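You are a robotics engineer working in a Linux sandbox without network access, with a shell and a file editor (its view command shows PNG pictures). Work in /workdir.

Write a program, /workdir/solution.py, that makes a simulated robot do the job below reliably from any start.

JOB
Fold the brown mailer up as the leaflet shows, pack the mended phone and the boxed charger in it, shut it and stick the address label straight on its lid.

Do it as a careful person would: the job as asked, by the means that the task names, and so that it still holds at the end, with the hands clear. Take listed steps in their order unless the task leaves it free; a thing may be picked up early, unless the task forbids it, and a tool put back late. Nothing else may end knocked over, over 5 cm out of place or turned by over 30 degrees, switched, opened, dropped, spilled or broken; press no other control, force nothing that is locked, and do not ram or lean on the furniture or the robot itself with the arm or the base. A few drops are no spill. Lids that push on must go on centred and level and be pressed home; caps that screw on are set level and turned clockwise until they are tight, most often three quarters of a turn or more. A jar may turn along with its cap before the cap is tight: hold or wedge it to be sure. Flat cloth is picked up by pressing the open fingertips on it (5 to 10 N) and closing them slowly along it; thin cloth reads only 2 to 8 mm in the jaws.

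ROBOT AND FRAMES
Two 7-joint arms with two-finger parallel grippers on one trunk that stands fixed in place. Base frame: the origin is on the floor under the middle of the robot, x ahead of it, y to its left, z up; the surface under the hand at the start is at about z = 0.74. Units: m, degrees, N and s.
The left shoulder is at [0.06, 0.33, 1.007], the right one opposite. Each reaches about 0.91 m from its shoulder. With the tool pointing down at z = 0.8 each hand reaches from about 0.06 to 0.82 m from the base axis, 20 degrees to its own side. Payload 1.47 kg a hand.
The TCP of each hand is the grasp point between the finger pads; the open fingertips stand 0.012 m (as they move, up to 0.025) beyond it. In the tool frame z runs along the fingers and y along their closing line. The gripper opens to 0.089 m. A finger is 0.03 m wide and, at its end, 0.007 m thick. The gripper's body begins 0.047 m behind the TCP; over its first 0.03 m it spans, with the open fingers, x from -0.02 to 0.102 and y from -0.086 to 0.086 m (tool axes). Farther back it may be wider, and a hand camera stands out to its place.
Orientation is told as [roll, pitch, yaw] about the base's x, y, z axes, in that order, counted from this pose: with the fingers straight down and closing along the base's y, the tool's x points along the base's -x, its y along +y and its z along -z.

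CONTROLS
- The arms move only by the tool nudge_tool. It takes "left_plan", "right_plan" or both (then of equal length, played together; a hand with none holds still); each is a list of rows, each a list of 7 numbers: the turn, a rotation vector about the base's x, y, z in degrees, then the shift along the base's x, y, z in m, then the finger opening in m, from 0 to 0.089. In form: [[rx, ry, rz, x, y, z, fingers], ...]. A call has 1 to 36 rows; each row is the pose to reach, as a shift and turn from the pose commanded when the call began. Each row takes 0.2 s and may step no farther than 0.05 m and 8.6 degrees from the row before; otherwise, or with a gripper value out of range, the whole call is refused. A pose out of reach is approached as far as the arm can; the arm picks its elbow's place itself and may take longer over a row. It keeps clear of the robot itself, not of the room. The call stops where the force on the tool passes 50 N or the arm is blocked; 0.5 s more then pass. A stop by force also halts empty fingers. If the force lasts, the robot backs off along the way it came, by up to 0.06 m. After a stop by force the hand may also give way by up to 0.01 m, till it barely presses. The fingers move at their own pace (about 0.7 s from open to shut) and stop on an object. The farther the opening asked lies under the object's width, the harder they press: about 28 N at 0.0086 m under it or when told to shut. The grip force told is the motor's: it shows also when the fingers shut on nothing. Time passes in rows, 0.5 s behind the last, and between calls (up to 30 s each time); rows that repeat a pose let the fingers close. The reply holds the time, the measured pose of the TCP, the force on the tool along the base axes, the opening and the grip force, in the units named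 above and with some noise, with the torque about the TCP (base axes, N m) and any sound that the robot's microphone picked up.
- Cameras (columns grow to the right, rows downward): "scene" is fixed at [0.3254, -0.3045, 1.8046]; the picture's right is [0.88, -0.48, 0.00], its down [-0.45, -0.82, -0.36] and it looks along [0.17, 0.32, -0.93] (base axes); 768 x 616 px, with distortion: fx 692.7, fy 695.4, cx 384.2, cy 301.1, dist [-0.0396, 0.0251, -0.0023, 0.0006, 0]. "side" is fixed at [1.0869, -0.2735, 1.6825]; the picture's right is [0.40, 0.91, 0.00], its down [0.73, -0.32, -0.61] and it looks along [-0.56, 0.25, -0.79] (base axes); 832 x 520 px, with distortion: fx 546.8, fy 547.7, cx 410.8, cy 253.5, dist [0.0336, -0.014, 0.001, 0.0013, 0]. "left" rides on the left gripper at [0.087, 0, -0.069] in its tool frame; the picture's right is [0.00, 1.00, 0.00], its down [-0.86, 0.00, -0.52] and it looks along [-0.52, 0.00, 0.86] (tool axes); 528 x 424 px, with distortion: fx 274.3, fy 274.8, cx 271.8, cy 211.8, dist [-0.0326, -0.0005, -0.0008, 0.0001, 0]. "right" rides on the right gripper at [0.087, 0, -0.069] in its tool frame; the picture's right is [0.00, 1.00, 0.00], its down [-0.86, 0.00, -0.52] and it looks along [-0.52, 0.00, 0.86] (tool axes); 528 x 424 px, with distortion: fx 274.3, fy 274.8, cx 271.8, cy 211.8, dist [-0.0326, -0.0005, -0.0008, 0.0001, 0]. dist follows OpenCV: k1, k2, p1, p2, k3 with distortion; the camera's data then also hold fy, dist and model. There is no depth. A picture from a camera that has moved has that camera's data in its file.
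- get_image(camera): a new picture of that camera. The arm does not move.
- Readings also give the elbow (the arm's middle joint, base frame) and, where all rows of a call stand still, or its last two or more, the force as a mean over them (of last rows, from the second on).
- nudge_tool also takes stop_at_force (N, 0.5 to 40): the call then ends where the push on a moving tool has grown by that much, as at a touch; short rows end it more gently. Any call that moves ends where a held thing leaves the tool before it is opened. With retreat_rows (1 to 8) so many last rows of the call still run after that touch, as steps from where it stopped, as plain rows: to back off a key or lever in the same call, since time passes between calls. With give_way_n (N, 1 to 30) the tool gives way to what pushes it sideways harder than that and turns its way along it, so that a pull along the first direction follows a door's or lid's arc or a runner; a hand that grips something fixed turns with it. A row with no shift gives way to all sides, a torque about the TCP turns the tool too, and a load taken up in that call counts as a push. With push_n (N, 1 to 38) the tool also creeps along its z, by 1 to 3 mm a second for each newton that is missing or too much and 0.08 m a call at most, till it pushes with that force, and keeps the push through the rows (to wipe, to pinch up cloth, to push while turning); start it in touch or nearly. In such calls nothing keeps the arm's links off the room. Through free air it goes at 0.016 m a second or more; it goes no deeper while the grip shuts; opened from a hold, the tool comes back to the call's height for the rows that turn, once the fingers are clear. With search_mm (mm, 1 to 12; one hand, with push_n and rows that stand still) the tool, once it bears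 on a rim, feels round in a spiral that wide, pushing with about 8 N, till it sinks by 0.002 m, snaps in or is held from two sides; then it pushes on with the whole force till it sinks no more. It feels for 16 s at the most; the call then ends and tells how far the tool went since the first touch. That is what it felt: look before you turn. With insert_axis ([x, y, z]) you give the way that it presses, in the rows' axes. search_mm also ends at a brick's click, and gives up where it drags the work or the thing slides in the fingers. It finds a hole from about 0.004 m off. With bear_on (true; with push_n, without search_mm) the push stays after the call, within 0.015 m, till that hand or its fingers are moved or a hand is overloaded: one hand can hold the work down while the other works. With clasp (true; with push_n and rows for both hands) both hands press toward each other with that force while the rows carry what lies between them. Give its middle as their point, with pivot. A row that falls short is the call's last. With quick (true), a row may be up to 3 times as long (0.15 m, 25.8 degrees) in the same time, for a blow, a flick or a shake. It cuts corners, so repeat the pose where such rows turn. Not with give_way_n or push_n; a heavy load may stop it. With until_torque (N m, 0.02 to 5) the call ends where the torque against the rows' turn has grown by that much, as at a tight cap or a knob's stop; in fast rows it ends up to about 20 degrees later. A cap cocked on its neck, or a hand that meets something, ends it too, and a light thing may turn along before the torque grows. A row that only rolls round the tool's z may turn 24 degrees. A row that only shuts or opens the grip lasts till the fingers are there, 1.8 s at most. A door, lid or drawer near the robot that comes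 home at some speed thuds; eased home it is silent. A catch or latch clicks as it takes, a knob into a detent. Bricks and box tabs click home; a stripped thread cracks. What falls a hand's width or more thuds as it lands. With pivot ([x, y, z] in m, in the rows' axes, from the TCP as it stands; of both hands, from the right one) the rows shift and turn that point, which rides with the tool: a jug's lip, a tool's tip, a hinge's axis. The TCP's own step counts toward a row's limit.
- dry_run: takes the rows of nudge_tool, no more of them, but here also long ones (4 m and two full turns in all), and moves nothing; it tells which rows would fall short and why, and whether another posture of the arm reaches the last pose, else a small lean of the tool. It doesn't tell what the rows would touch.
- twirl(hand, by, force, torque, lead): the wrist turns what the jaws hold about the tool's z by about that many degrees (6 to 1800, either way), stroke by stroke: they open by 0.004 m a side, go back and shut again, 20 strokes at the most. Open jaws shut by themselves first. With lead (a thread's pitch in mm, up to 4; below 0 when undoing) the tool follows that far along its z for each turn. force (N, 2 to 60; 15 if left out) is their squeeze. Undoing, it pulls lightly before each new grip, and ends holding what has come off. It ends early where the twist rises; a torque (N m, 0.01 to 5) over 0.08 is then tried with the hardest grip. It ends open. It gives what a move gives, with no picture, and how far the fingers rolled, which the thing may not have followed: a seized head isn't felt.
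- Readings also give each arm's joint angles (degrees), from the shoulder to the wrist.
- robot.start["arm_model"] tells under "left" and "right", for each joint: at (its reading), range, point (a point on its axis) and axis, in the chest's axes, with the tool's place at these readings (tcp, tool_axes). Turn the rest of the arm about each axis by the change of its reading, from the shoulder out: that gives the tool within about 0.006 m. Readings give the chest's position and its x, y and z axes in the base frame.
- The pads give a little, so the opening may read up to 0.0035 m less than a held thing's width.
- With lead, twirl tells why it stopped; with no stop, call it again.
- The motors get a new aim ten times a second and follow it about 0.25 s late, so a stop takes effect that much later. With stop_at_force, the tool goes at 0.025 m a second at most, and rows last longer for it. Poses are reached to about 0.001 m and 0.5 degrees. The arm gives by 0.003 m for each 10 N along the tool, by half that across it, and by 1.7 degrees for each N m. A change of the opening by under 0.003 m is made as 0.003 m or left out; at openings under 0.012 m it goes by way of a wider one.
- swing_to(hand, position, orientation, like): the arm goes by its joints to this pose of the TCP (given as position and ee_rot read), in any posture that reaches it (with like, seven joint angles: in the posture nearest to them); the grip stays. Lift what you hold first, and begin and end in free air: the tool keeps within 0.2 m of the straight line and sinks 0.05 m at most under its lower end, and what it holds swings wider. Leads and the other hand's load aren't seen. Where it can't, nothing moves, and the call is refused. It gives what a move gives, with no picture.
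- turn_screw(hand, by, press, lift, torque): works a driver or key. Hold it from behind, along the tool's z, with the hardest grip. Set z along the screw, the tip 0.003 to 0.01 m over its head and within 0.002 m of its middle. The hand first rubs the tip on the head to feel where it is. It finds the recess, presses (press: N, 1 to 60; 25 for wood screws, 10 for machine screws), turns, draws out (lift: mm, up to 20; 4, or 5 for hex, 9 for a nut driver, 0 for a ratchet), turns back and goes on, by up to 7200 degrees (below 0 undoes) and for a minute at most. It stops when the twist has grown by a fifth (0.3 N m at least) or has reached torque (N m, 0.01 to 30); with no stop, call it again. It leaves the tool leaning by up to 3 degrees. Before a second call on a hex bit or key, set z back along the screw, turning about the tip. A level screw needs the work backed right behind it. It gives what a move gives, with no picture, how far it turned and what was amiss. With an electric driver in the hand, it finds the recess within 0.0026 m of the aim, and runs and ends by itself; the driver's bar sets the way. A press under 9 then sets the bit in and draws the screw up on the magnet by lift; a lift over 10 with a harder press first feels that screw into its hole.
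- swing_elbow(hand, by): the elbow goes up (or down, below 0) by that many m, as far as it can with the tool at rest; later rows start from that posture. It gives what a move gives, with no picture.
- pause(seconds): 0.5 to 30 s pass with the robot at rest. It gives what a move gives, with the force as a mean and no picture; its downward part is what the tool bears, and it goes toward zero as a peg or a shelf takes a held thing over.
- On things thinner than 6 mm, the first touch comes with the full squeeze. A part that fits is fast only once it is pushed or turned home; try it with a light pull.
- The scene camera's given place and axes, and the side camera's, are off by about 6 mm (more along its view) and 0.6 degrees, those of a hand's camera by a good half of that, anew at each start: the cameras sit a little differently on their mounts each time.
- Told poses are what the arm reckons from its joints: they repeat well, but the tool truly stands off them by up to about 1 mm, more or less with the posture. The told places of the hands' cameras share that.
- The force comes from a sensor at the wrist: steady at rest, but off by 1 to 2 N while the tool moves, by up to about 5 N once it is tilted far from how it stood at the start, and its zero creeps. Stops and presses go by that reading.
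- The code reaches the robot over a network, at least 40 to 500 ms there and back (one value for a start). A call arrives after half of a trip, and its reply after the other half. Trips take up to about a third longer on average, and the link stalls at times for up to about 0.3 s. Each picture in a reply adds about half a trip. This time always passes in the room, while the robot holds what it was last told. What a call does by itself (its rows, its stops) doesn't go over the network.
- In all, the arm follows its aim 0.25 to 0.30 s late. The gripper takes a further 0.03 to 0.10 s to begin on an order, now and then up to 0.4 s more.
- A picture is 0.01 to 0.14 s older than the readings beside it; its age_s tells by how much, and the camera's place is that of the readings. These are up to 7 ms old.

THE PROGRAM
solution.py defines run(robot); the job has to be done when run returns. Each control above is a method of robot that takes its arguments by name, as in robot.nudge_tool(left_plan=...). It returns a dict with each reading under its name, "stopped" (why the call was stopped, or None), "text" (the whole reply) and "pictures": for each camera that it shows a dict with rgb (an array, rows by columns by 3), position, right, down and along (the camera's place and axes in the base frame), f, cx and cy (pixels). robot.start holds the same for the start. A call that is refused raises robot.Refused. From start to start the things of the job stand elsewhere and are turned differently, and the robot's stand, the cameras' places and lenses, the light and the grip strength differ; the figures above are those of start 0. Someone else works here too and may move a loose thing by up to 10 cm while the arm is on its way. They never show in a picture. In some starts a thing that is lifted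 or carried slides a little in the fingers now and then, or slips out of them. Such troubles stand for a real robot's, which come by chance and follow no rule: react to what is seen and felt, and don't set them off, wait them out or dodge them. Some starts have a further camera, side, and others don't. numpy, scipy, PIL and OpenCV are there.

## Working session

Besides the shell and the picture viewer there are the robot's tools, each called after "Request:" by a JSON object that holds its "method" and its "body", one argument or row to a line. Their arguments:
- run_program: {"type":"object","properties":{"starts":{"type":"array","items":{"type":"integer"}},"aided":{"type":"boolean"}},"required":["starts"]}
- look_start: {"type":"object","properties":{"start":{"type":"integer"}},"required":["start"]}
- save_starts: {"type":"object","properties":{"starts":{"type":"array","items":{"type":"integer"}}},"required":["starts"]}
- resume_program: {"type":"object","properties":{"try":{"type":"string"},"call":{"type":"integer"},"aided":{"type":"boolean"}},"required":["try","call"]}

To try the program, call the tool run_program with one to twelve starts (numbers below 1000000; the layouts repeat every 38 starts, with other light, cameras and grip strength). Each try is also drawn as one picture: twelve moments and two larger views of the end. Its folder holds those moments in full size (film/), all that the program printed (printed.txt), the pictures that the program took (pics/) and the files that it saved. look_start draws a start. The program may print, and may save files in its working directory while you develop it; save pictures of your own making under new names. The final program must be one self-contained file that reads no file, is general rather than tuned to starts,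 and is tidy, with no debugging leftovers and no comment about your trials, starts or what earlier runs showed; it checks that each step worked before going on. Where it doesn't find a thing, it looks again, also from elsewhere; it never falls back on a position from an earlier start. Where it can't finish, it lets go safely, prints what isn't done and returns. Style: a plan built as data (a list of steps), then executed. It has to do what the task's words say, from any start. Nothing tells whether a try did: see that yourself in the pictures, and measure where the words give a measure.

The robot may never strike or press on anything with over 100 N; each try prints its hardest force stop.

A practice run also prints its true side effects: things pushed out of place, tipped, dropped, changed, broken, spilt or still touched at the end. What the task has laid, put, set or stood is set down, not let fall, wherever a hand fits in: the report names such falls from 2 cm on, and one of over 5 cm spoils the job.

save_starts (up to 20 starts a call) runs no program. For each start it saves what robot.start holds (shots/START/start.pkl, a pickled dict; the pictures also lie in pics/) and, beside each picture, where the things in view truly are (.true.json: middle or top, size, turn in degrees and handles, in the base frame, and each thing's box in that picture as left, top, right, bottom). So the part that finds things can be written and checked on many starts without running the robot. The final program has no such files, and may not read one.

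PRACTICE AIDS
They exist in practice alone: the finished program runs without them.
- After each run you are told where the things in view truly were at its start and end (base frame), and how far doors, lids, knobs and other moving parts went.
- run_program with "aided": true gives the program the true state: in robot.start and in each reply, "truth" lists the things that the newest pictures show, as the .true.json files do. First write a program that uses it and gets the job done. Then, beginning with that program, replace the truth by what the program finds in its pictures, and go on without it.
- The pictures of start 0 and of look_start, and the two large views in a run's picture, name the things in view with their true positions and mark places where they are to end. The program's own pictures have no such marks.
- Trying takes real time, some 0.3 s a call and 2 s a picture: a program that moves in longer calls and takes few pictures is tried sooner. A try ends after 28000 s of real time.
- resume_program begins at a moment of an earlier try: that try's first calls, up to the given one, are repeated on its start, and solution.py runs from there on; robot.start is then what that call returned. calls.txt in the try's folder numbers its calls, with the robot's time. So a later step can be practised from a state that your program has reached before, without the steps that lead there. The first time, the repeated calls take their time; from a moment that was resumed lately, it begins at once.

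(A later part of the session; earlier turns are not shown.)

```bash
cd /workdir; ls; ls dev runs | head -120
```

```text
dev
pics
runs
shots
solution.py
start0
dev:
am.py
base.py
e1.py
e10.py
e2.py
e3.py
e3b.py
e4.py
e5.py
e6.py
e7.py
e8.py
e9.py
edge0.py
edges.json
fake.py
geo.py
kin.py
lay.py
leaf.png
lib.py
m.png
mk
mo.py
mont.py
o.py
o2.py
s1.py
s2.py
summ.py
t1.py
t2.py
x.py

runs:
003_start6
004_start5
005_start5
006_start5
007_start5
008_start5
009_start5
010_start5
011_start5
012_start5
013_start5
014_start5
015_start5
016_start5
017_start5
018_start5
019_start5
020_start5
021_start5
022_start5
023_start5
024_start5
025_start5
026_start5
027_start5
028_start5
029_start5
030_start5
031_start5
032_start5
033_start5
034_start5
035_start5
036_start5
037_start5
038_start5
039_start5
040_start5
041_start21
042_start21
043_start21
044_start5
045_start5
046_start5
047_start5
048_start5
049_start5
050_start5
051_start5
052_start5
053_start5
```

```bash
cd /workdir; cat dev/mo.py; cat dev/am.py; cat dev/mk
```

```text
import numpy as np, cv2, time, re
from collections import namedtuple
from scipy.spatial.transform import Rotation as Rot
TABLE=740.0
X,Y,Z=np.eye(3)
DOWN=np.diag([-1.,1.,-1.])
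HAND={1:'left',-1:'right'}
def rot(axis,deg): return Rot.from_rotvec(np.asarray(axis,float)*np.radians(deg)).as_matrix()
def cosd(a): return np.cos(np.radians(a))
def sind(a): return np.sin(np.radians(a))
def tip_reach(g): return np.interp(g,[0,4,15,30,50,70,89],[24.1,24.5,25.2,24.8,22.9,18.7,12.3])
# pose vector: tip x,y,z (mm), yaw, lean toward x, lean toward y (deg), opening (mm)
def attitude(q): return rot([-q[5],q[4],0],1)@rot(Z,q[3])@DOWN
def tcp(q):
    R=attitude(q); return q[:3]-R[:,2]*tip_reach(q[6]),R
def angle(A,B): return np.degrees(Rot.from_matrix(A@B.T).magnitude())
def pose_like(q,tip,R):
    q=q.copy(); q[:3]=tip; u=-R[:,2]
    q[4:6]=u[:2]/max(np.hypot(*u[:2]),1e-9)*np.degrees(np.arccos(np.clip(u[2],-1,1)))
    M=rot([-q[5],q[4],0],-1)@R@DOWN; q[3]+=(np.degrees(np.arctan2(M[1,0],M[0,0]))-q[3]+180)%360-180
    return q
def turned(q,about,axis,deg):
    M=rot(axis,deg); return pose_like(q,about+M@(q[:3]-about),M@attitude(q))
class Frame:
    def __init__(s,x,y,yaw): s.o=np.array([x,y,TABLE]); s.yaw=yaw; s.R=rot(Z,yaw)
    def p(s,u): return s.o+np.asarray(u,float)@s.R.T
    def inv(s,p): return (np.asarray(p)-s.o)@s.R
    def pose(s,side,at,yaw=0,lean=(0,0),grip=0,off=(0,0,0)):
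        """given for the left hand; mirrored for side -1.  off: tool point that is put at 'at'"""
        l=s.R[:2,:2]@[lean[0],side*lean[1]]
        q=np.array([0,0,0,180+side*(yaw-180)+s.yaw,*l,grip],float)
        q[:3]=s.p([at[0],side*at[1],at[2]])-attitude(q)@[off[0],side*off[1],off[2]]
        return q
HULL=np.array([(0,0,24),(0,60,-38),(0,-60,-38),(110,0,-70),(110,0,-104),(-62,0,-84),(38,52,-51),(-38,52,-51),(38,-52,-51),(-38,-52,-51)],float)
class Arms:
    def __init__(s,robot):
        s.r=robot; s.now=robot.start; s.q={}; s.aim={}; s.F=Frame(0,0,0)
        for h in HAND:
            s.q[h]=np.zeros(7)
            s.q[h][6]=min(89,1000*s.now[HAND[h]+'_opening'])
            s.q[h][6]*=s.q[h][6]>4; s.q[h][3]=180; s.sync(h)
    def measured(s,h): return 1000*np.array(s.now[HAND[h]+'_position']),Rot.from_euler('xyz',s.now[HAND[h]+'_ee_rot'],degrees=True).as_matrix()@DOWN
    def opening(s,h): return 1000*s.now[HAND[h]+'_opening']
    def force(s,h): return np.array(s.now[HAND[h]+'_ft_force'])
    def tip(s,h):
        p,R=s.measured(h); return p+R[:,2]*tip_reach(s.opening(h))
    def sync(s,h):
        p,R=s.aim[h]=s.measured(h); s.q[h]=pose_like(s.q[h],p+R[:,2]*tip_reach(s.q[h][6]),R)
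    def move(s,ways,step=40,turn=7.5,hold=0,carry=False,**kw):
        n=max(map(len,ways.values())); cur={h:s.q[h] for h in ways}; rows=[]
        for i in range(n):
            to={h:np.array(w[min(i,len(w)-1)],float) for h,w in ways.items()}
            need=max(max(np.linalg.norm(tcp(to[h])[0]-tcp(cur[h])[0])/step,np.linalg.norm(to[h][3:6]-cur[h][3:6])/turn) for h in ways)
            k=max(1,int(np.ceil(need-1e-6)))
            rows+=[{h:cur[h]+(to[h]-cur[h])*j/k for h in ways} for j in range(1,k+1)]; cur=to
        rows+=[rows[-1]]*hold
        while rows:
            n=next((i for i,r in enumerate(rows[:36]) if any(angle(attitude(r[h]),s.aim[h][1])>170 for h in ways)),36)
            part,rows=rows[:n],rows[n:]; plans={}
            for h in ways:
                p0,R0=s.aim[h]
                plans[HAND[h]+'_plan']=[[*np.degrees(Rot.from_matrix(tcp(r[h])[1]@R0.T).as_rotvec()).tolist(),*((tcp(r[h])[0]-p0)/1000).tolist(),float(np.clip(r[h][6],0,89))/1000] for r in part]
            s.now=s.r.nudge_tool(**plans,**kw); why=s.now['stopped'] or ''
            for h in ways: s.q[h]=part[-1][h]; s.aim[h]=tcp(s.q[h])
            notes=[l for l in s.now['text'].split('\n') if not l.startswith(('clock','left_','right_','chest','left joints','right joints','stopped in row','stops so far','hardest'))]
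            if notes: print('  note:',str(notes)[:300])
            if s.now['left_elbow'][1]>.42: print('  ELBOW',s.now['left_elbow'])
            short=any('short' in l for l in notes)
            if why or short or 'push_n' in kw:
                for h in ways: s.sync(h)
            if 'left the tool' in why and not carry:
                rest=part[int(re.search(r'row (\d+)',why).group(1))-1:]+rows
                return s.move({h:[r[h] for r in rest] for h in ways},step,turn,**kw)
            if why or short:
                if why and 'as was asked' not in why: print('  stopped:',why[:200])
                if 'blocked' in why or 'limit' in why: raise RuntimeError(why)
                return False
        return True
    def chain(s,h,joints):
        m=s.r.start['arm_model'][HAND[h]]; R=np.eye(3); t=np.array(s.r.start['chest position'],float); axes=[]; points=[]
        for axis,point,at,j in zip(np.array(m['axis']),np.array(m['point']),m['at'],joints):
            axes.append(R@axis); points.append(R@point+t)
            M=rot(axis/np.linalg.norm(axis),j-at); t=t+R@(point-M@point); R=R@M
        return R@m['tcp']+t,R@np.array(m['tool_axes']).T,np.array(axes),np.array(points)
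    def posture(s,h,q):
        p,R=tcp(q); free=[0,1,3,4,5,6]; found=[]
        for j5 in (0,90,-90):
            j=np.array([20,10,0,130,j5,50,0.])
            for _ in range(60):
                at,M,axes,points=s.chain(h,j); e=np.r_[p/1000-at,.2*Rot.from_matrix(R@M.T).as_rotvec()]
                if np.abs(e).max()<1e-3: break
                J=np.vstack([np.cross(axes,at-points).T,.2*axes.T])[:,free]
                d=J.T@np.linalg.solve(J@J.T+1e-4*np.eye(6),e)
                j[free]+=np.degrees(d)*min(1,.4/np.abs(d).max())
                j[[4,6]]=(j[[4,6]]+180)%360-180; j[[3,5]]=np.clip(j[[3,5]],(20,2),178)
            found.append((round(np.abs(e).max(),2),abs(j[4]),j.tolist()))
        return min(found)[2]
    def swing(s,h,q,detour=True):
        q=np.append(q[:6],s.q[h][6]); p,R=tcp(q); j0=np.array(s.now[HAND[h]+'_joint angles']); t0=s.now['clock']
        like=s.posture(h,q)
        try: s.now=s.r.swing_to(hand=HAND[h],position=(p/1000).tolist(),orientation=Rot.from_matrix(R@DOWN).as_euler('xyz',degrees=True).tolist(),like=like)
        except s.r.Refused:
            if not detour: raise
            print('  detour'); s.swing(h,W.pose(h,(430,230,200),180),False); return s.swing(h,q,False)
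        s.q[h]=q; s.aim[h]=p,R
        j1=np.array(s.now[HAND[h]+'_joint angles']); P=[];E=[]
        for t in np.linspace(0,1,12):
            at,M,_,pt=s.chain(h,j0+(j1-j0)*t); P.append(s.F.inv(1000*at+HULL@M.T)); E.append(pt[3,1]*h)
        P=np.concatenate(P); low=P[P[:,2]<225]
        print('  swing',HAND[h][0],'%.1fs'%(s.now['clock']-t0),np.round(j1).astype(int),'off%.0f'%np.abs(j1-like).max(),'err%.1f'%np.linalg.norm(s.measured(h)[0]-p),'zmin%.0f'%P[:,2].min(),'lidzone',int(((low[:,0]>40)&(np.abs(low[:,1])<140)).sum()),'elb%.2f'%max(E),s.now['stopped'] or '')
    def shifted(s,h,d=(0,0,0),grip=None):
        q=s.q[h].copy(); q[:3]+=d
        if grip is not None: q[6]=grip
        return q
    def reach(s,h,way,**kw):
        s.move({h:way},hold=1,**kw); s.sync(h)
    def press(s,h,q,force=20):
        hover=q.copy(); hover[2]+=4
        s.reach(h,[hover]); s.move({h:[s.shifted(h)]},hold=6,push_n=force,bear_on=True,insert_axis=[0,0,-1])
    def lift(s,h,by=30):
        s.move({h:[s.shifted(h,(0,0,by))]},step=15,hold=1); s.sync(h)
    def look(s,cam):
        s.img=s.r.get_image(camera=cam); return s.img['pictures'][cam]
    def adopt(s,h,yaw):
        s.q[h][3]=180+h*(yaw-180); s.sync(h)
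    def rep(s,tag=''):
        print(tag,*['| %s %.0f %.0f %.0f F%.1f %.1f %.1f o%.1f'%(HAND[h][0],*s.F.inv(s.tip(h)),*s.force(h),s.opening(h)) for h in HAND])
    def joints(s): print('   J',*[np.round(s.now[HAND[h]+'_joint angles']).astype(int) for h in HAND])
def lowest(q):
    c=np.array([[x,sy*(q[6]/2+y),0] for x in(-15,15) for sy in(-1,1) for y in(0,6.5)])
    return (c@attitude(q).T)[:,2].min()
def on(q,z):
    q=q.copy(); q[2]=TABLE+z-lowest(q); return q
def up(q,d):
    q=q.copy(); q[2]+=d; return q
def at_z(q,z):
    q=q.copy(); q[2]=TABLE+z; return q
def things(r): return {t['name']:t for t in r.get('truth',[])}
SH={'front wall':'F','back wall':'B','lid':'lid','tuck flap':'tuck','left front ear':'lfe','right front ear':'rfe','left back ear':'lbe','right back ear':'rbe','left outer wall':'lo','left wall top':'lt','left inner wall':'li','right outer wall':'ro','right wall top':'rt','right inner wall':'ri','left lid wing':'lw','right lid wing':'rw'}
def true_frame(T):
    m=T['brown mailer']; yaw=m['yaw']+90
    pts=[(T['brown mailer '+k]['pivot'][:2],v) for k,v in (('left outer wall',(0,.0933)),('right outer wall',(0,-.0933)),('front wall',(-.0515,0)),('back wall',(.0515,0))) if 'brown mailer '+k in T]+[(m['centre'][:2],(0,0))]
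    A=np.array([p for p,_ in pts]); B=np.array([v for _,v in pts])
    if np.ptp(B,axis=0).max()>0.15:
        a=A-A.mean(0); c=B-B.mean(0); yaw=np.degrees(np.arctan2((c[:,0]*a[:,1]-c[:,1]*a[:,0]).sum(),(a*c).sum()))
    o=1000*(A.mean(0)-rot(Z,yaw)[:2,:2]@B.mean(0))
    return Frame(o[0],o[1],yaw)
def state(a,tag='',cams=('side',),frame=True):
    T={}
    for c in cams:
        a.look(c); T.update(things(a.img))
    m=T.get('brown mailer',{})
    if frame and m: a.F=true_frame(T)
    a.A={v:T['brown mailer '+k]['now'] for k,v in SH.items() if 'brown mailer '+k in T}; a.T=T
    if tag: print('##',tag,m.get('centre'),m.get('yaw'),m.get('tilt'),' '.join('%s=%.0f'%kv for kv in a.A.items() if abs(kv[1])>1.5))
    return a.F
W=Frame(0,0,0)
AM={'left': {'at': [40.02, -13.32, -13.68, 117.51, -3.23, 75.45, -152.52], 'point': [[0.06, 0.33, 0.0], [0.06, 0.33, 0.0], [0.0083, 0.3734, 0.2851], [0.0543, 0.351, 0.2969], [0.3676, 0.1928, 0.2858], [0.3676, 0.1928, 0.2858], [0.435, 0.1577, 0.1888]], 'axis': [[0.0, 0.0, -1.0], [0.6431, 0.7658, 0.0], [0.1764, -0.1481, -0.9731], [0.4486, 0.8921, -0.0545], [-0.8586, 0.447, 0.251], [0.4618, 0.887, 0.0], [-0.0001, 0.0001, 1.0]], 'tcp': [0.4351, 0.1577, 0.039], 'tool_axes': [[-1.0, 0.0004, -0.0001], [0.0004, 1.0, -0.0001], [0.0001, -0.0001, -1.0]]}, 'right': {'at': [-13.29, 8.3, -30.28, 95.51, 4.27, 77.35, 135.74], 'point': [[0.06, -0.33, 0.0], [0.06, -0.33, 0.0], [0.1012, -0.3397, 0.2899], [0.1387, -0.3758, 0.2834], [0.3943, -0.6166, 0.2838], [0.3943, -0.6166, 0.2838], [0.4487, -0.6697, 0.1868]], 'axis': [[0.0, 0.0, 1.0], [0.2299, 0.9732, 0.0], [0.1405, -0.0332, 0.9895], [0.6841, 0.7258, -0.0728], [0.699, -0.6808, -0.2191], [0.6977, 0.7164, -0.0001], [-0.0001, -0.0001, -1.0]], 'tcp': [0.4487, -0.6697, 0.037], 'tool_axes': [[-1.0, -0.0002, 0.0001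], [-0.0002, 1.0, -0.0001], [-0.0001, -0.0001, -1.0]]}}
def resume(robot,l,r):
    if "arm_model" not in robot.start: print("no model"); robot.start["arm_model"]=AM
    robot.start.setdefault("chest position",[0,0,1.007])
    a=Arms(robot); a.adopt(1,l); a.adopt(-1,r); state(a,"resumed"); return a
#!/bin/sh
cd /workdir; cat dev/mo.py dev/s1.py dev/s2.py dev/am.py dev/x.py > solution.py; python3 -c "compile(open('solution.py').read(),'s','exec')"; date
```

```bash
cd /workdir; cat dev/s1.py; cat dev/s2.py; cat dev/x.py
```

```text
SV=42
def home(a,h): a.swing(h,W.pose(h,(430,230,230),180))
def park(a):
    for h in HAND: home(a,h)
def drag(a,goal,v=125):
    for i in range(4):
        F=state(a,'drag')
        if abs(F.o[0]-goal.o[0])<3 and abs(F.yaw-goal.yaw)<1: break
        P=lambda F,h:F.pose(h,(20,v,3),180,grip=0)
        a.move({h:[up(P(F,h),100*(i==0)+20),up(P(F,h),4)] for h in HAND},hold=1)
        a.move({h:[a.shifted(h)] for h in HAND},hold=4,push_n=6)
        n=int(max(np.hypot(*(F.o-goal.o)[:2]),abs(F.yaw-goal.yaw)*2.2)/6)+1
        def Q(t,h):
            q=P(Frame(*(F.o+(goal.o-F.o)*t)[:2],F.yaw+(goal.yaw-F.yaw)*t),h); q[2]=a.q[h][2]; return q
        a.move({h:[Q(t,h) for t in np.linspace(0,1.1,n+1)[1:]] for h in HAND},hold=1,push_n=6)
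        a.move({h:[a.shifted(h,(0,0,25))] for h in HAND},hold=1)
        for h in HAND: a.sync(h)
def arc(c,r,angles,sign=1,n=0):
    """points at r from the crease c=(u,z); angle 0 along sign*u; n outward of the panel"""
    return [(c[0]+sign*(r*cosd(t)+n*sind(t)),c[1]+r*sind(t)-n*cosd(t)) for t in angles]
def scoop(F,h,u,v,z,yaw=175,side=0): return F.pose(h,(u,v,z),yaw,(-45,side),off=(15,0,0))
def raise_base(a):
    F=a.F
    hold=on(F.pose(-1,(92,50,3),180,(10,0),50),3)
    S=lambda u,z:scoop(a.F,1,u,SV,z)
    a.move({h:[at_z(a.q[h],110)] for h in HAND}); a.swing(1,S(-70,110))
    a.move({-1:[up(hold,100),up(hold,20)],1:[S(-110,60),S(-125,30)]})
    a.press(-1,hold,20); a.rep('hold'); state(a,'held')
    a.reach(1,[S(-125,-17)]); a.move({1:[S(-99,-17)]},hold=1)
    a.move({1:[S(*p) for p in arc((51.5,1.5),148,np.arange(0,96,5),-1,1.5)]},step=15,hold=1); a.rep('raised'); a.joints()
    a.move({1:[S(*p) for p in arc((51.5,1.5),148,np.arange(90,29,-6),-1,1.5)]+[S(-125,70)]},step=20); state(a,'up',frame=False)
def lay_base(a):
    a.lift(-1,30)
    P=lambda u,z:a.F.pose(-1,(u,50,z),180)
    a.move({-1:[P(92,150)]+[P(*p) for p in arc((51.5,1.5),85,np.arange(60,4,-5),-1,-8)],1:[a.q[1],scoop(a.F,1,-125,SV,30)]},step=20,hold=1); a.lift(-1,40); state(a,'laid')
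def bend_back(a):
    F=a.F
    hold=on(F.pose(1,(-30,-20,3),-85,(-55,0)),3)
    a.move({-1:[at_z(a.q[-1],150),F.pose(-1,(40,170,190),180)],1:[at_z(a.q[1],110),scoop(F,1,-70,SV,115)]})
    a.swing(-1,F.pose(-1,(150,104,200),270)); a.swing(1,F.pose(1,(-50,20,130),-85,(-55,0)))
    a.move({1:[up(hold,40)]}); a.press(1,hold,22); a.rep('hold'); F=state(a,'held'); a.joints()
    def P(b,r=134,v=104): return F.pose(-1,(65.5+151*cosd(b),104,151*sind(b)-np.interp(b,(50,90),(32,17))) if b<90 else (59.5+r*cosd(b),v,r*sind(b)+2),270)
    a.reach(-1,[F.pose(-1,(200,104,150),270),F.pose(-1,(200,104,55),270)])
    a.move({-1:[P(b) for b in np.arange(37,130,4)]+[P(128,100,60),P(130,54,25)]},step=15,hold=1)
    B=lambda u,z:F.pose(-1,(u,25,z),270)
    a.move({-1:[B(25,43),B(15,30)]},step=12,hold=1)
    a.move({-1:[B(10,30)]},step=1,hold=6,push_n=28); a.rep('pressed'); state(a,'bent',frame=False); a.lid_up=1
    a.move({-1:[B(18,38),B(35,50),B(70,55),B(150,55),F.pose(-1,(150,104,130),270),F.pose(-1,(140,200,200),270),F.pose(-1,(0,210,200),270)]},step=20,hold=1); state(a,'free',frame=False)
def base_hold(a,h,u=16,v=50):
    F=a.F
    a.swing(h,F.pose(h,(-10,200,200),5)); F=state(a,'hold?')
    hold=on(F.pose(h,(u,v,3),5,(0,0),44),3)
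    a.move({h:[F.pose(h,(-12,v,120),5,grip=44),F.pose(h,(-8,v,75),5,grip=44),up(hold,20)]}); a.press(h,hold,20); a.rep('hold'); state(a,'held')
def base_free(a,h):
    F=a.F; a.lift(h,25); a.move({h:[F.pose(h,(-10,40,75),5,grip=44),F.pose(h,(-15,50,120),5,grip=44),F.pose(h,(-15,200,180),5)]})
def fold_front(a):
    F=a.F
    S=lambda u,z:scoop(a.F,1,u,SV,z)
    a.lift(1,25); a.move({1:[F.pose(1,(-70,20,130),-85,(-55,0))]}); a.swing(1,S(-75,115)); a.move({1:[S(-125,40)]})
    base_hold(a,-1)
    a.reach(1,[S(-125,-17)]); a.move({1:[S(-97,-17),S(-97,10)]},step=12)
    A=lambda angles:[S(*p) for p in arc((-51.5,1.5),50,angles,-1,2)]
    a.move({1:A(np.arange(25,134,6))},step=12,hold=1); a.rep('130')
    a.move({1:[a.shifted(1,(6,0,-5))]},step=1,hold=4,push_n=24,insert_axis=[0,0,-1]); a.rep('pressed'); state(a,'bent',frame=False)
    a.move({1:A([125,110,95,80,65])+[S(-110,70),S(-95,95),F.pose(1,(-70,110,130),175,(-20,0)),F.pose(1,(-20,200,180),180)]}); state(a,'free')
def slide(a,h,goal):
    for i in range(4):
        F=a.F; d=goal.o-F.o
        if abs(d[0])<2.5 and abs(d[1])<15 and abs(F.yaw-goal.yaw)<1: break
        if i==0: a.sync(h); a.move({h:[a.shifted(h)]},hold=5,push_n=9); F=state(a,'eased'); d=goal.o-F.o
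        q=turned(a.q[h],F.o,Z,1.2*(goal.yaw-F.yaw)); q[:2]+=1.1*d[:2]
        a.move({h:[q]},step=4,turn=1,hold=2,push_n=9); state(a,'slid')
    a.move({h:[a.shifted(h)]},hold=6,push_n=14,bear_on=True,insert_axis=[0,0,-1]); state(a,'held')
def ears(a,h):
    F=a.F
    def E(k,x,v,z=31,back=0): return F.pose(h,(k*(51.5-x),v,z),100+back,(-back,55-back/6),off=(15,0,0))
    a.swing(h,E(-1,40,190,160))
    for k,back in ((-1,0),(1,20)):
        way=[(-8,127),(10,124),(24,110,34),(34,91,38,back/4),(35,73,37,back*.6),(27,62,34,back),(15,56,31,back)]
        a.move({h:[E(k,-30,150,70 if k<0 else 35),E(k,-32,127)]},hold=1)
        a.move({h:[E(k,*p) for p in way]},step=10,hold=2); a.rep('ear'); state(a,'ear',frame=False)
        a.move({h:[E(k,*way[5]),E(k,35,74,35,back*.6),E(k,38,84,80,back*.6),E(k,38,150,80)]},step=20); state(a,'free',frame=False)
    a.move({h:[E(-1,40,190,160)]})
def square(a,h,swing=True):
    F=a.F
    P=lambda z,g,v=96,u=0:F.pose(h,(u,v,z),270,grip=g)
    if swing: a.swing(h,F.pose(h,(-10,200,200),270)); F=state(a,'over')
    a.reach(h,[F.pose(h,(-25,100,150),270,grip=58),F.pose(h,(-10,97,85),270,grip=58),P(70,58)])
    a.move({h:[P(52,58,97,-3)]},step=5,hold=1); a.rep('touch'); state(a,'touch',frame=False)
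    a.move({h:[P(46,46,97,-3),P(41,34,96,-4)]},step=2,hold=2); a.rep('closed'); state(a,'closed',frame=False)
    a.move({h:[P(36,22,95,-4),P(33,16,92,-5)]},step=2,hold=2); a.rep('closed'); state(a,'closed',frame=False)
    a.move({h:[P(30,16,82,-5)]},step=2,hold=2); a.rep('in'); state(a,'in',frame=False)
    a.sync(h); a.move({h:[a.shifted(h)]},hold=6,push_n=26,bear_on=True,insert_axis=[0,0,-1]); a.rep('bear'); state(a,'square')
def raise_flap(a,h):
    F=a.F
    S=lambda u,v,z:scoop(F,h,u,v,z,170,-14)
    a.swing(h,S(-30,150,135))
    a.reach(h,[S(-60,146,80),S(-66,146,30),S(-66,146,-17)])
    A=lambda angles:[S(-36,v,z-14) for v,z in arc((93.3,1.5),53,angles,1,6)]
    a.move({h:[S(-38,146,-17)]+A(np.arange(5,81,5))},step=10,hold=1); a.rep('flap'); state(a,'flap',frame=False); a.joints()
    a.move({h:A([70,55,40,25])+[S(-75,146,20),S(-75,140,80),S(-60,140,150)]},step=25); state(a,'free',frame=False)
def roll(a,h):
    F=a.F; U=6
    def R(P,O):
        P,O=np.array(P,float),np.array(O,float); d=P-O
        return F.pose(h,(U,*(P+O)/2),180,(0,np.degrees(np.arctan2(d[1],-d[0]))),np.hypot(*d))
    top=lambda f,r=30:(93.3-r*sind(f),62.5+r*cosd(f))
    L=lambda v,z,lean,g:F.pose(h,(U,v+g/2*cosd(lean),z-g/2*sind(lean)),180,(0,lean),g)
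    a.swing(h,L(215,150,40,0))
    a.move({h:[L(235,100,40,0),L(228,32,40,0)]})
    a.move({h:[L(*p) for p in ((208,35,40,0),(196,56,42,0),(174,82,48,10),(152,99,54,25),(128,106,60,45))]},step=15,hold=1); a.rep('arc'); state(a,'arc',frame=False)
    a.move({h:[L(104,96,60,45),L(78,86,60,45)]},step=10,hold=1); a.rep('in'); state(a,'in',frame=False)
    for way in ([R(top(60),(95,45)),R(top(90),(95,45))],[R(top(105),(95,41)),R(top(120),(95,39))],[R(top(135,31),(95,38)),R(top(148,29),(95,38))]):
        a.move({h:way},step=5,turn=5,hold=1); a.rep('roll'); state(a,'roll',frame=False)
    a.joints()
    P=lambda z,g=0:F.pose(h,(U,90,z),180,(0,0),g)
    for g in (16,12.5):
        a.move({h:[P(37,g)]},hold=3); a.rep('pinch'); state(a,'pinched',frame=False)
def run(robot):
    a=Arms(robot); edge=EDGE
    park(a); drag(a,Frame(edge+80,0,0))
    raise_base(a); lay_base(a); bend_back(a); fold_front(a); slide(a,-1,Frame(edge+28,-20,0))
    ears(a,1); raise_flap(a,1); base_free(a,-1); base_hold(a,1,0,36); slide(a,1,Frame(edge+28,0,0))
    ears(a,-1); raise_flap(a,-1); base_free(a,1)
    square(a,1); roll(a,-1)
def run(robot):
    a=resume(robot,270,180); h=-1; F=a.F; U=6
    a.q[1][6]=16; a.q[h][6]=45
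    def st(tag):
        a.rep(tag); state(a,'',('side','left'),frame=False); print('   ',{k:round(v,1) for k,v in a.A.items() if k in('F','B','rt','ri','ro','lid','rbe','rfe')})
    def R(P,O):
        P,O=np.array(P,float),np.array(O,float); d=P-O
        return F.pose(h,(U,*(P+O)/2),180,(0,np.degrees(np.arctan2(d[1],-d[0]))),np.hypot(*d))
    top=lambda f,r=30:(93.3-r*sind(f),62.5+r*cosd(f))
    st('before')
    a.move({1:[a.shifted(1,(0,0,0),12.5)]},hold=6,push_n=26,bear_on=True,insert_axis=[0,0,-1]); st('bear')
    for way in ([R(top(60),(95,45)),R(top(90),(95,45))],[R(top(105),(95,41)),R(top(120),(95,39))],[R(top(135,31),(95,38)),R(top(148,29),(95,38))]):
        a.move({h:way},step=5,turn=5,hold=1); st('roll')
        if a.force(h)[2]>15: return
    P=lambda z,g=0:F.pose(h,(U,90,z),180,(0,0),g)
    for g in (13,6):
        a.move({h:[P(37,g)]},hold=3); st('pinch')
```

View /workdir/dev/leaf.png

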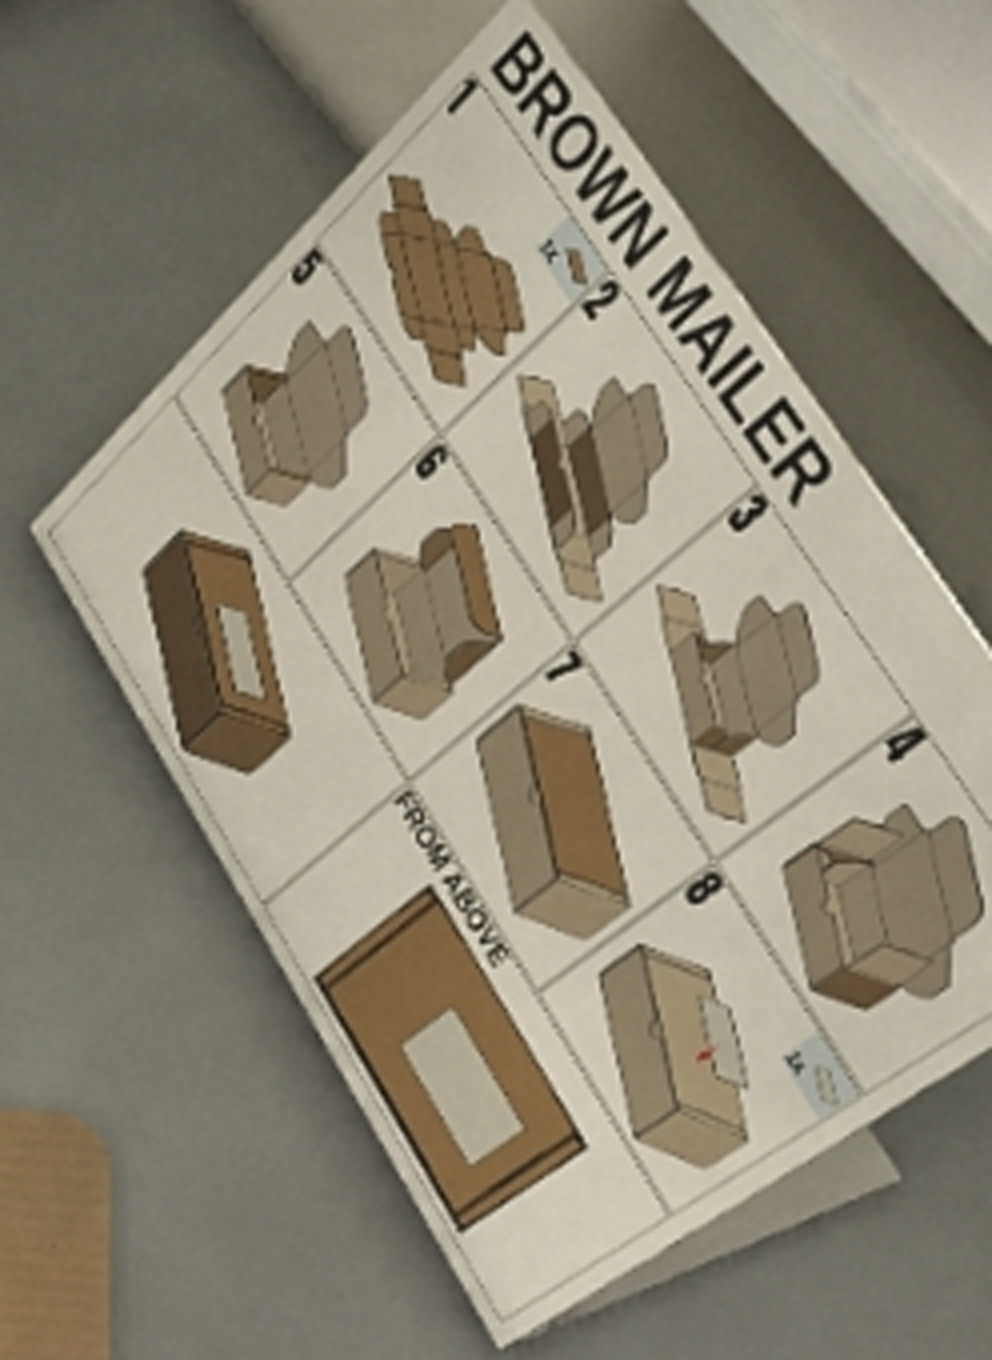

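```bash
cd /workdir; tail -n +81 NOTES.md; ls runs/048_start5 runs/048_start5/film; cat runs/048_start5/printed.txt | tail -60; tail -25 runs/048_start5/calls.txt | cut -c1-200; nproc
```

```text
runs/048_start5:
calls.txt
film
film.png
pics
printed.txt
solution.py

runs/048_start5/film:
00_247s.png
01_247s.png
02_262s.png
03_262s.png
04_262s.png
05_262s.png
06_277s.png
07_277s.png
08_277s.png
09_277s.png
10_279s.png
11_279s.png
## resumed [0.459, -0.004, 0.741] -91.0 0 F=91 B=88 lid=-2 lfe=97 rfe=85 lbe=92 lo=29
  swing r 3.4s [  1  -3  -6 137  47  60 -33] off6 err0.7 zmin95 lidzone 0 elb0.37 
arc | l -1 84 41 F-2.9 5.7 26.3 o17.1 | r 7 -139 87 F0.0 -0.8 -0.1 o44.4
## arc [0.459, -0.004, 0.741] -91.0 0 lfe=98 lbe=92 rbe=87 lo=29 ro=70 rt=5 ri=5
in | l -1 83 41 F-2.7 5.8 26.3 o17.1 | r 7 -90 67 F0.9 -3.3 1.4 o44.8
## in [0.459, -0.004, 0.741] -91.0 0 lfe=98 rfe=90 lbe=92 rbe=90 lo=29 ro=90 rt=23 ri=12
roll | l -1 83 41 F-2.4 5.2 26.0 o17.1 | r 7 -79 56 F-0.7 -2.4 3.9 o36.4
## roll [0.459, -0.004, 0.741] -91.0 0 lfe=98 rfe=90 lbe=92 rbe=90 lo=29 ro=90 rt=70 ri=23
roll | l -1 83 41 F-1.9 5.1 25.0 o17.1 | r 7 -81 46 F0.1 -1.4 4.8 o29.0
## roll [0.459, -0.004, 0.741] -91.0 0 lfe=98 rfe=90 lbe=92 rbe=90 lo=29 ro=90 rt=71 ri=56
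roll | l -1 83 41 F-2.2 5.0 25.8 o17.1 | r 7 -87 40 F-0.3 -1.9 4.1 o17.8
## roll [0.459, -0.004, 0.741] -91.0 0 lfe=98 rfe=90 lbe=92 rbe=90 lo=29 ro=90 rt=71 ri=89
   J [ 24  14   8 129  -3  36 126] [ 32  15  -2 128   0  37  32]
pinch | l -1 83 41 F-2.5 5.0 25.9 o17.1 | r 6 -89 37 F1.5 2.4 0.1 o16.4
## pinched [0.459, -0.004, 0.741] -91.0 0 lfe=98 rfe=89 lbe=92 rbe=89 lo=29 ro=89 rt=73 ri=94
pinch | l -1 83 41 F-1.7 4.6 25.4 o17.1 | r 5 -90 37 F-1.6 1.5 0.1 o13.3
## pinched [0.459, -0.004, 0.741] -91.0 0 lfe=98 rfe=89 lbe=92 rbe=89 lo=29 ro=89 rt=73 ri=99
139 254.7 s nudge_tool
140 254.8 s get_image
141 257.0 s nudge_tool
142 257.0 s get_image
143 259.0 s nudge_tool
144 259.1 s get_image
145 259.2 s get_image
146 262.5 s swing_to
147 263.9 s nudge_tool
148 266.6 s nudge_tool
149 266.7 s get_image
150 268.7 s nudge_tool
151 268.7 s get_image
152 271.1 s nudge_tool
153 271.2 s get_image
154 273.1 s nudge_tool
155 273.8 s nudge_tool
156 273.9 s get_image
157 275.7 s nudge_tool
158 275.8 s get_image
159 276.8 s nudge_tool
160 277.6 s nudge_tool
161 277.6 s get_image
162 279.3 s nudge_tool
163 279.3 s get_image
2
```

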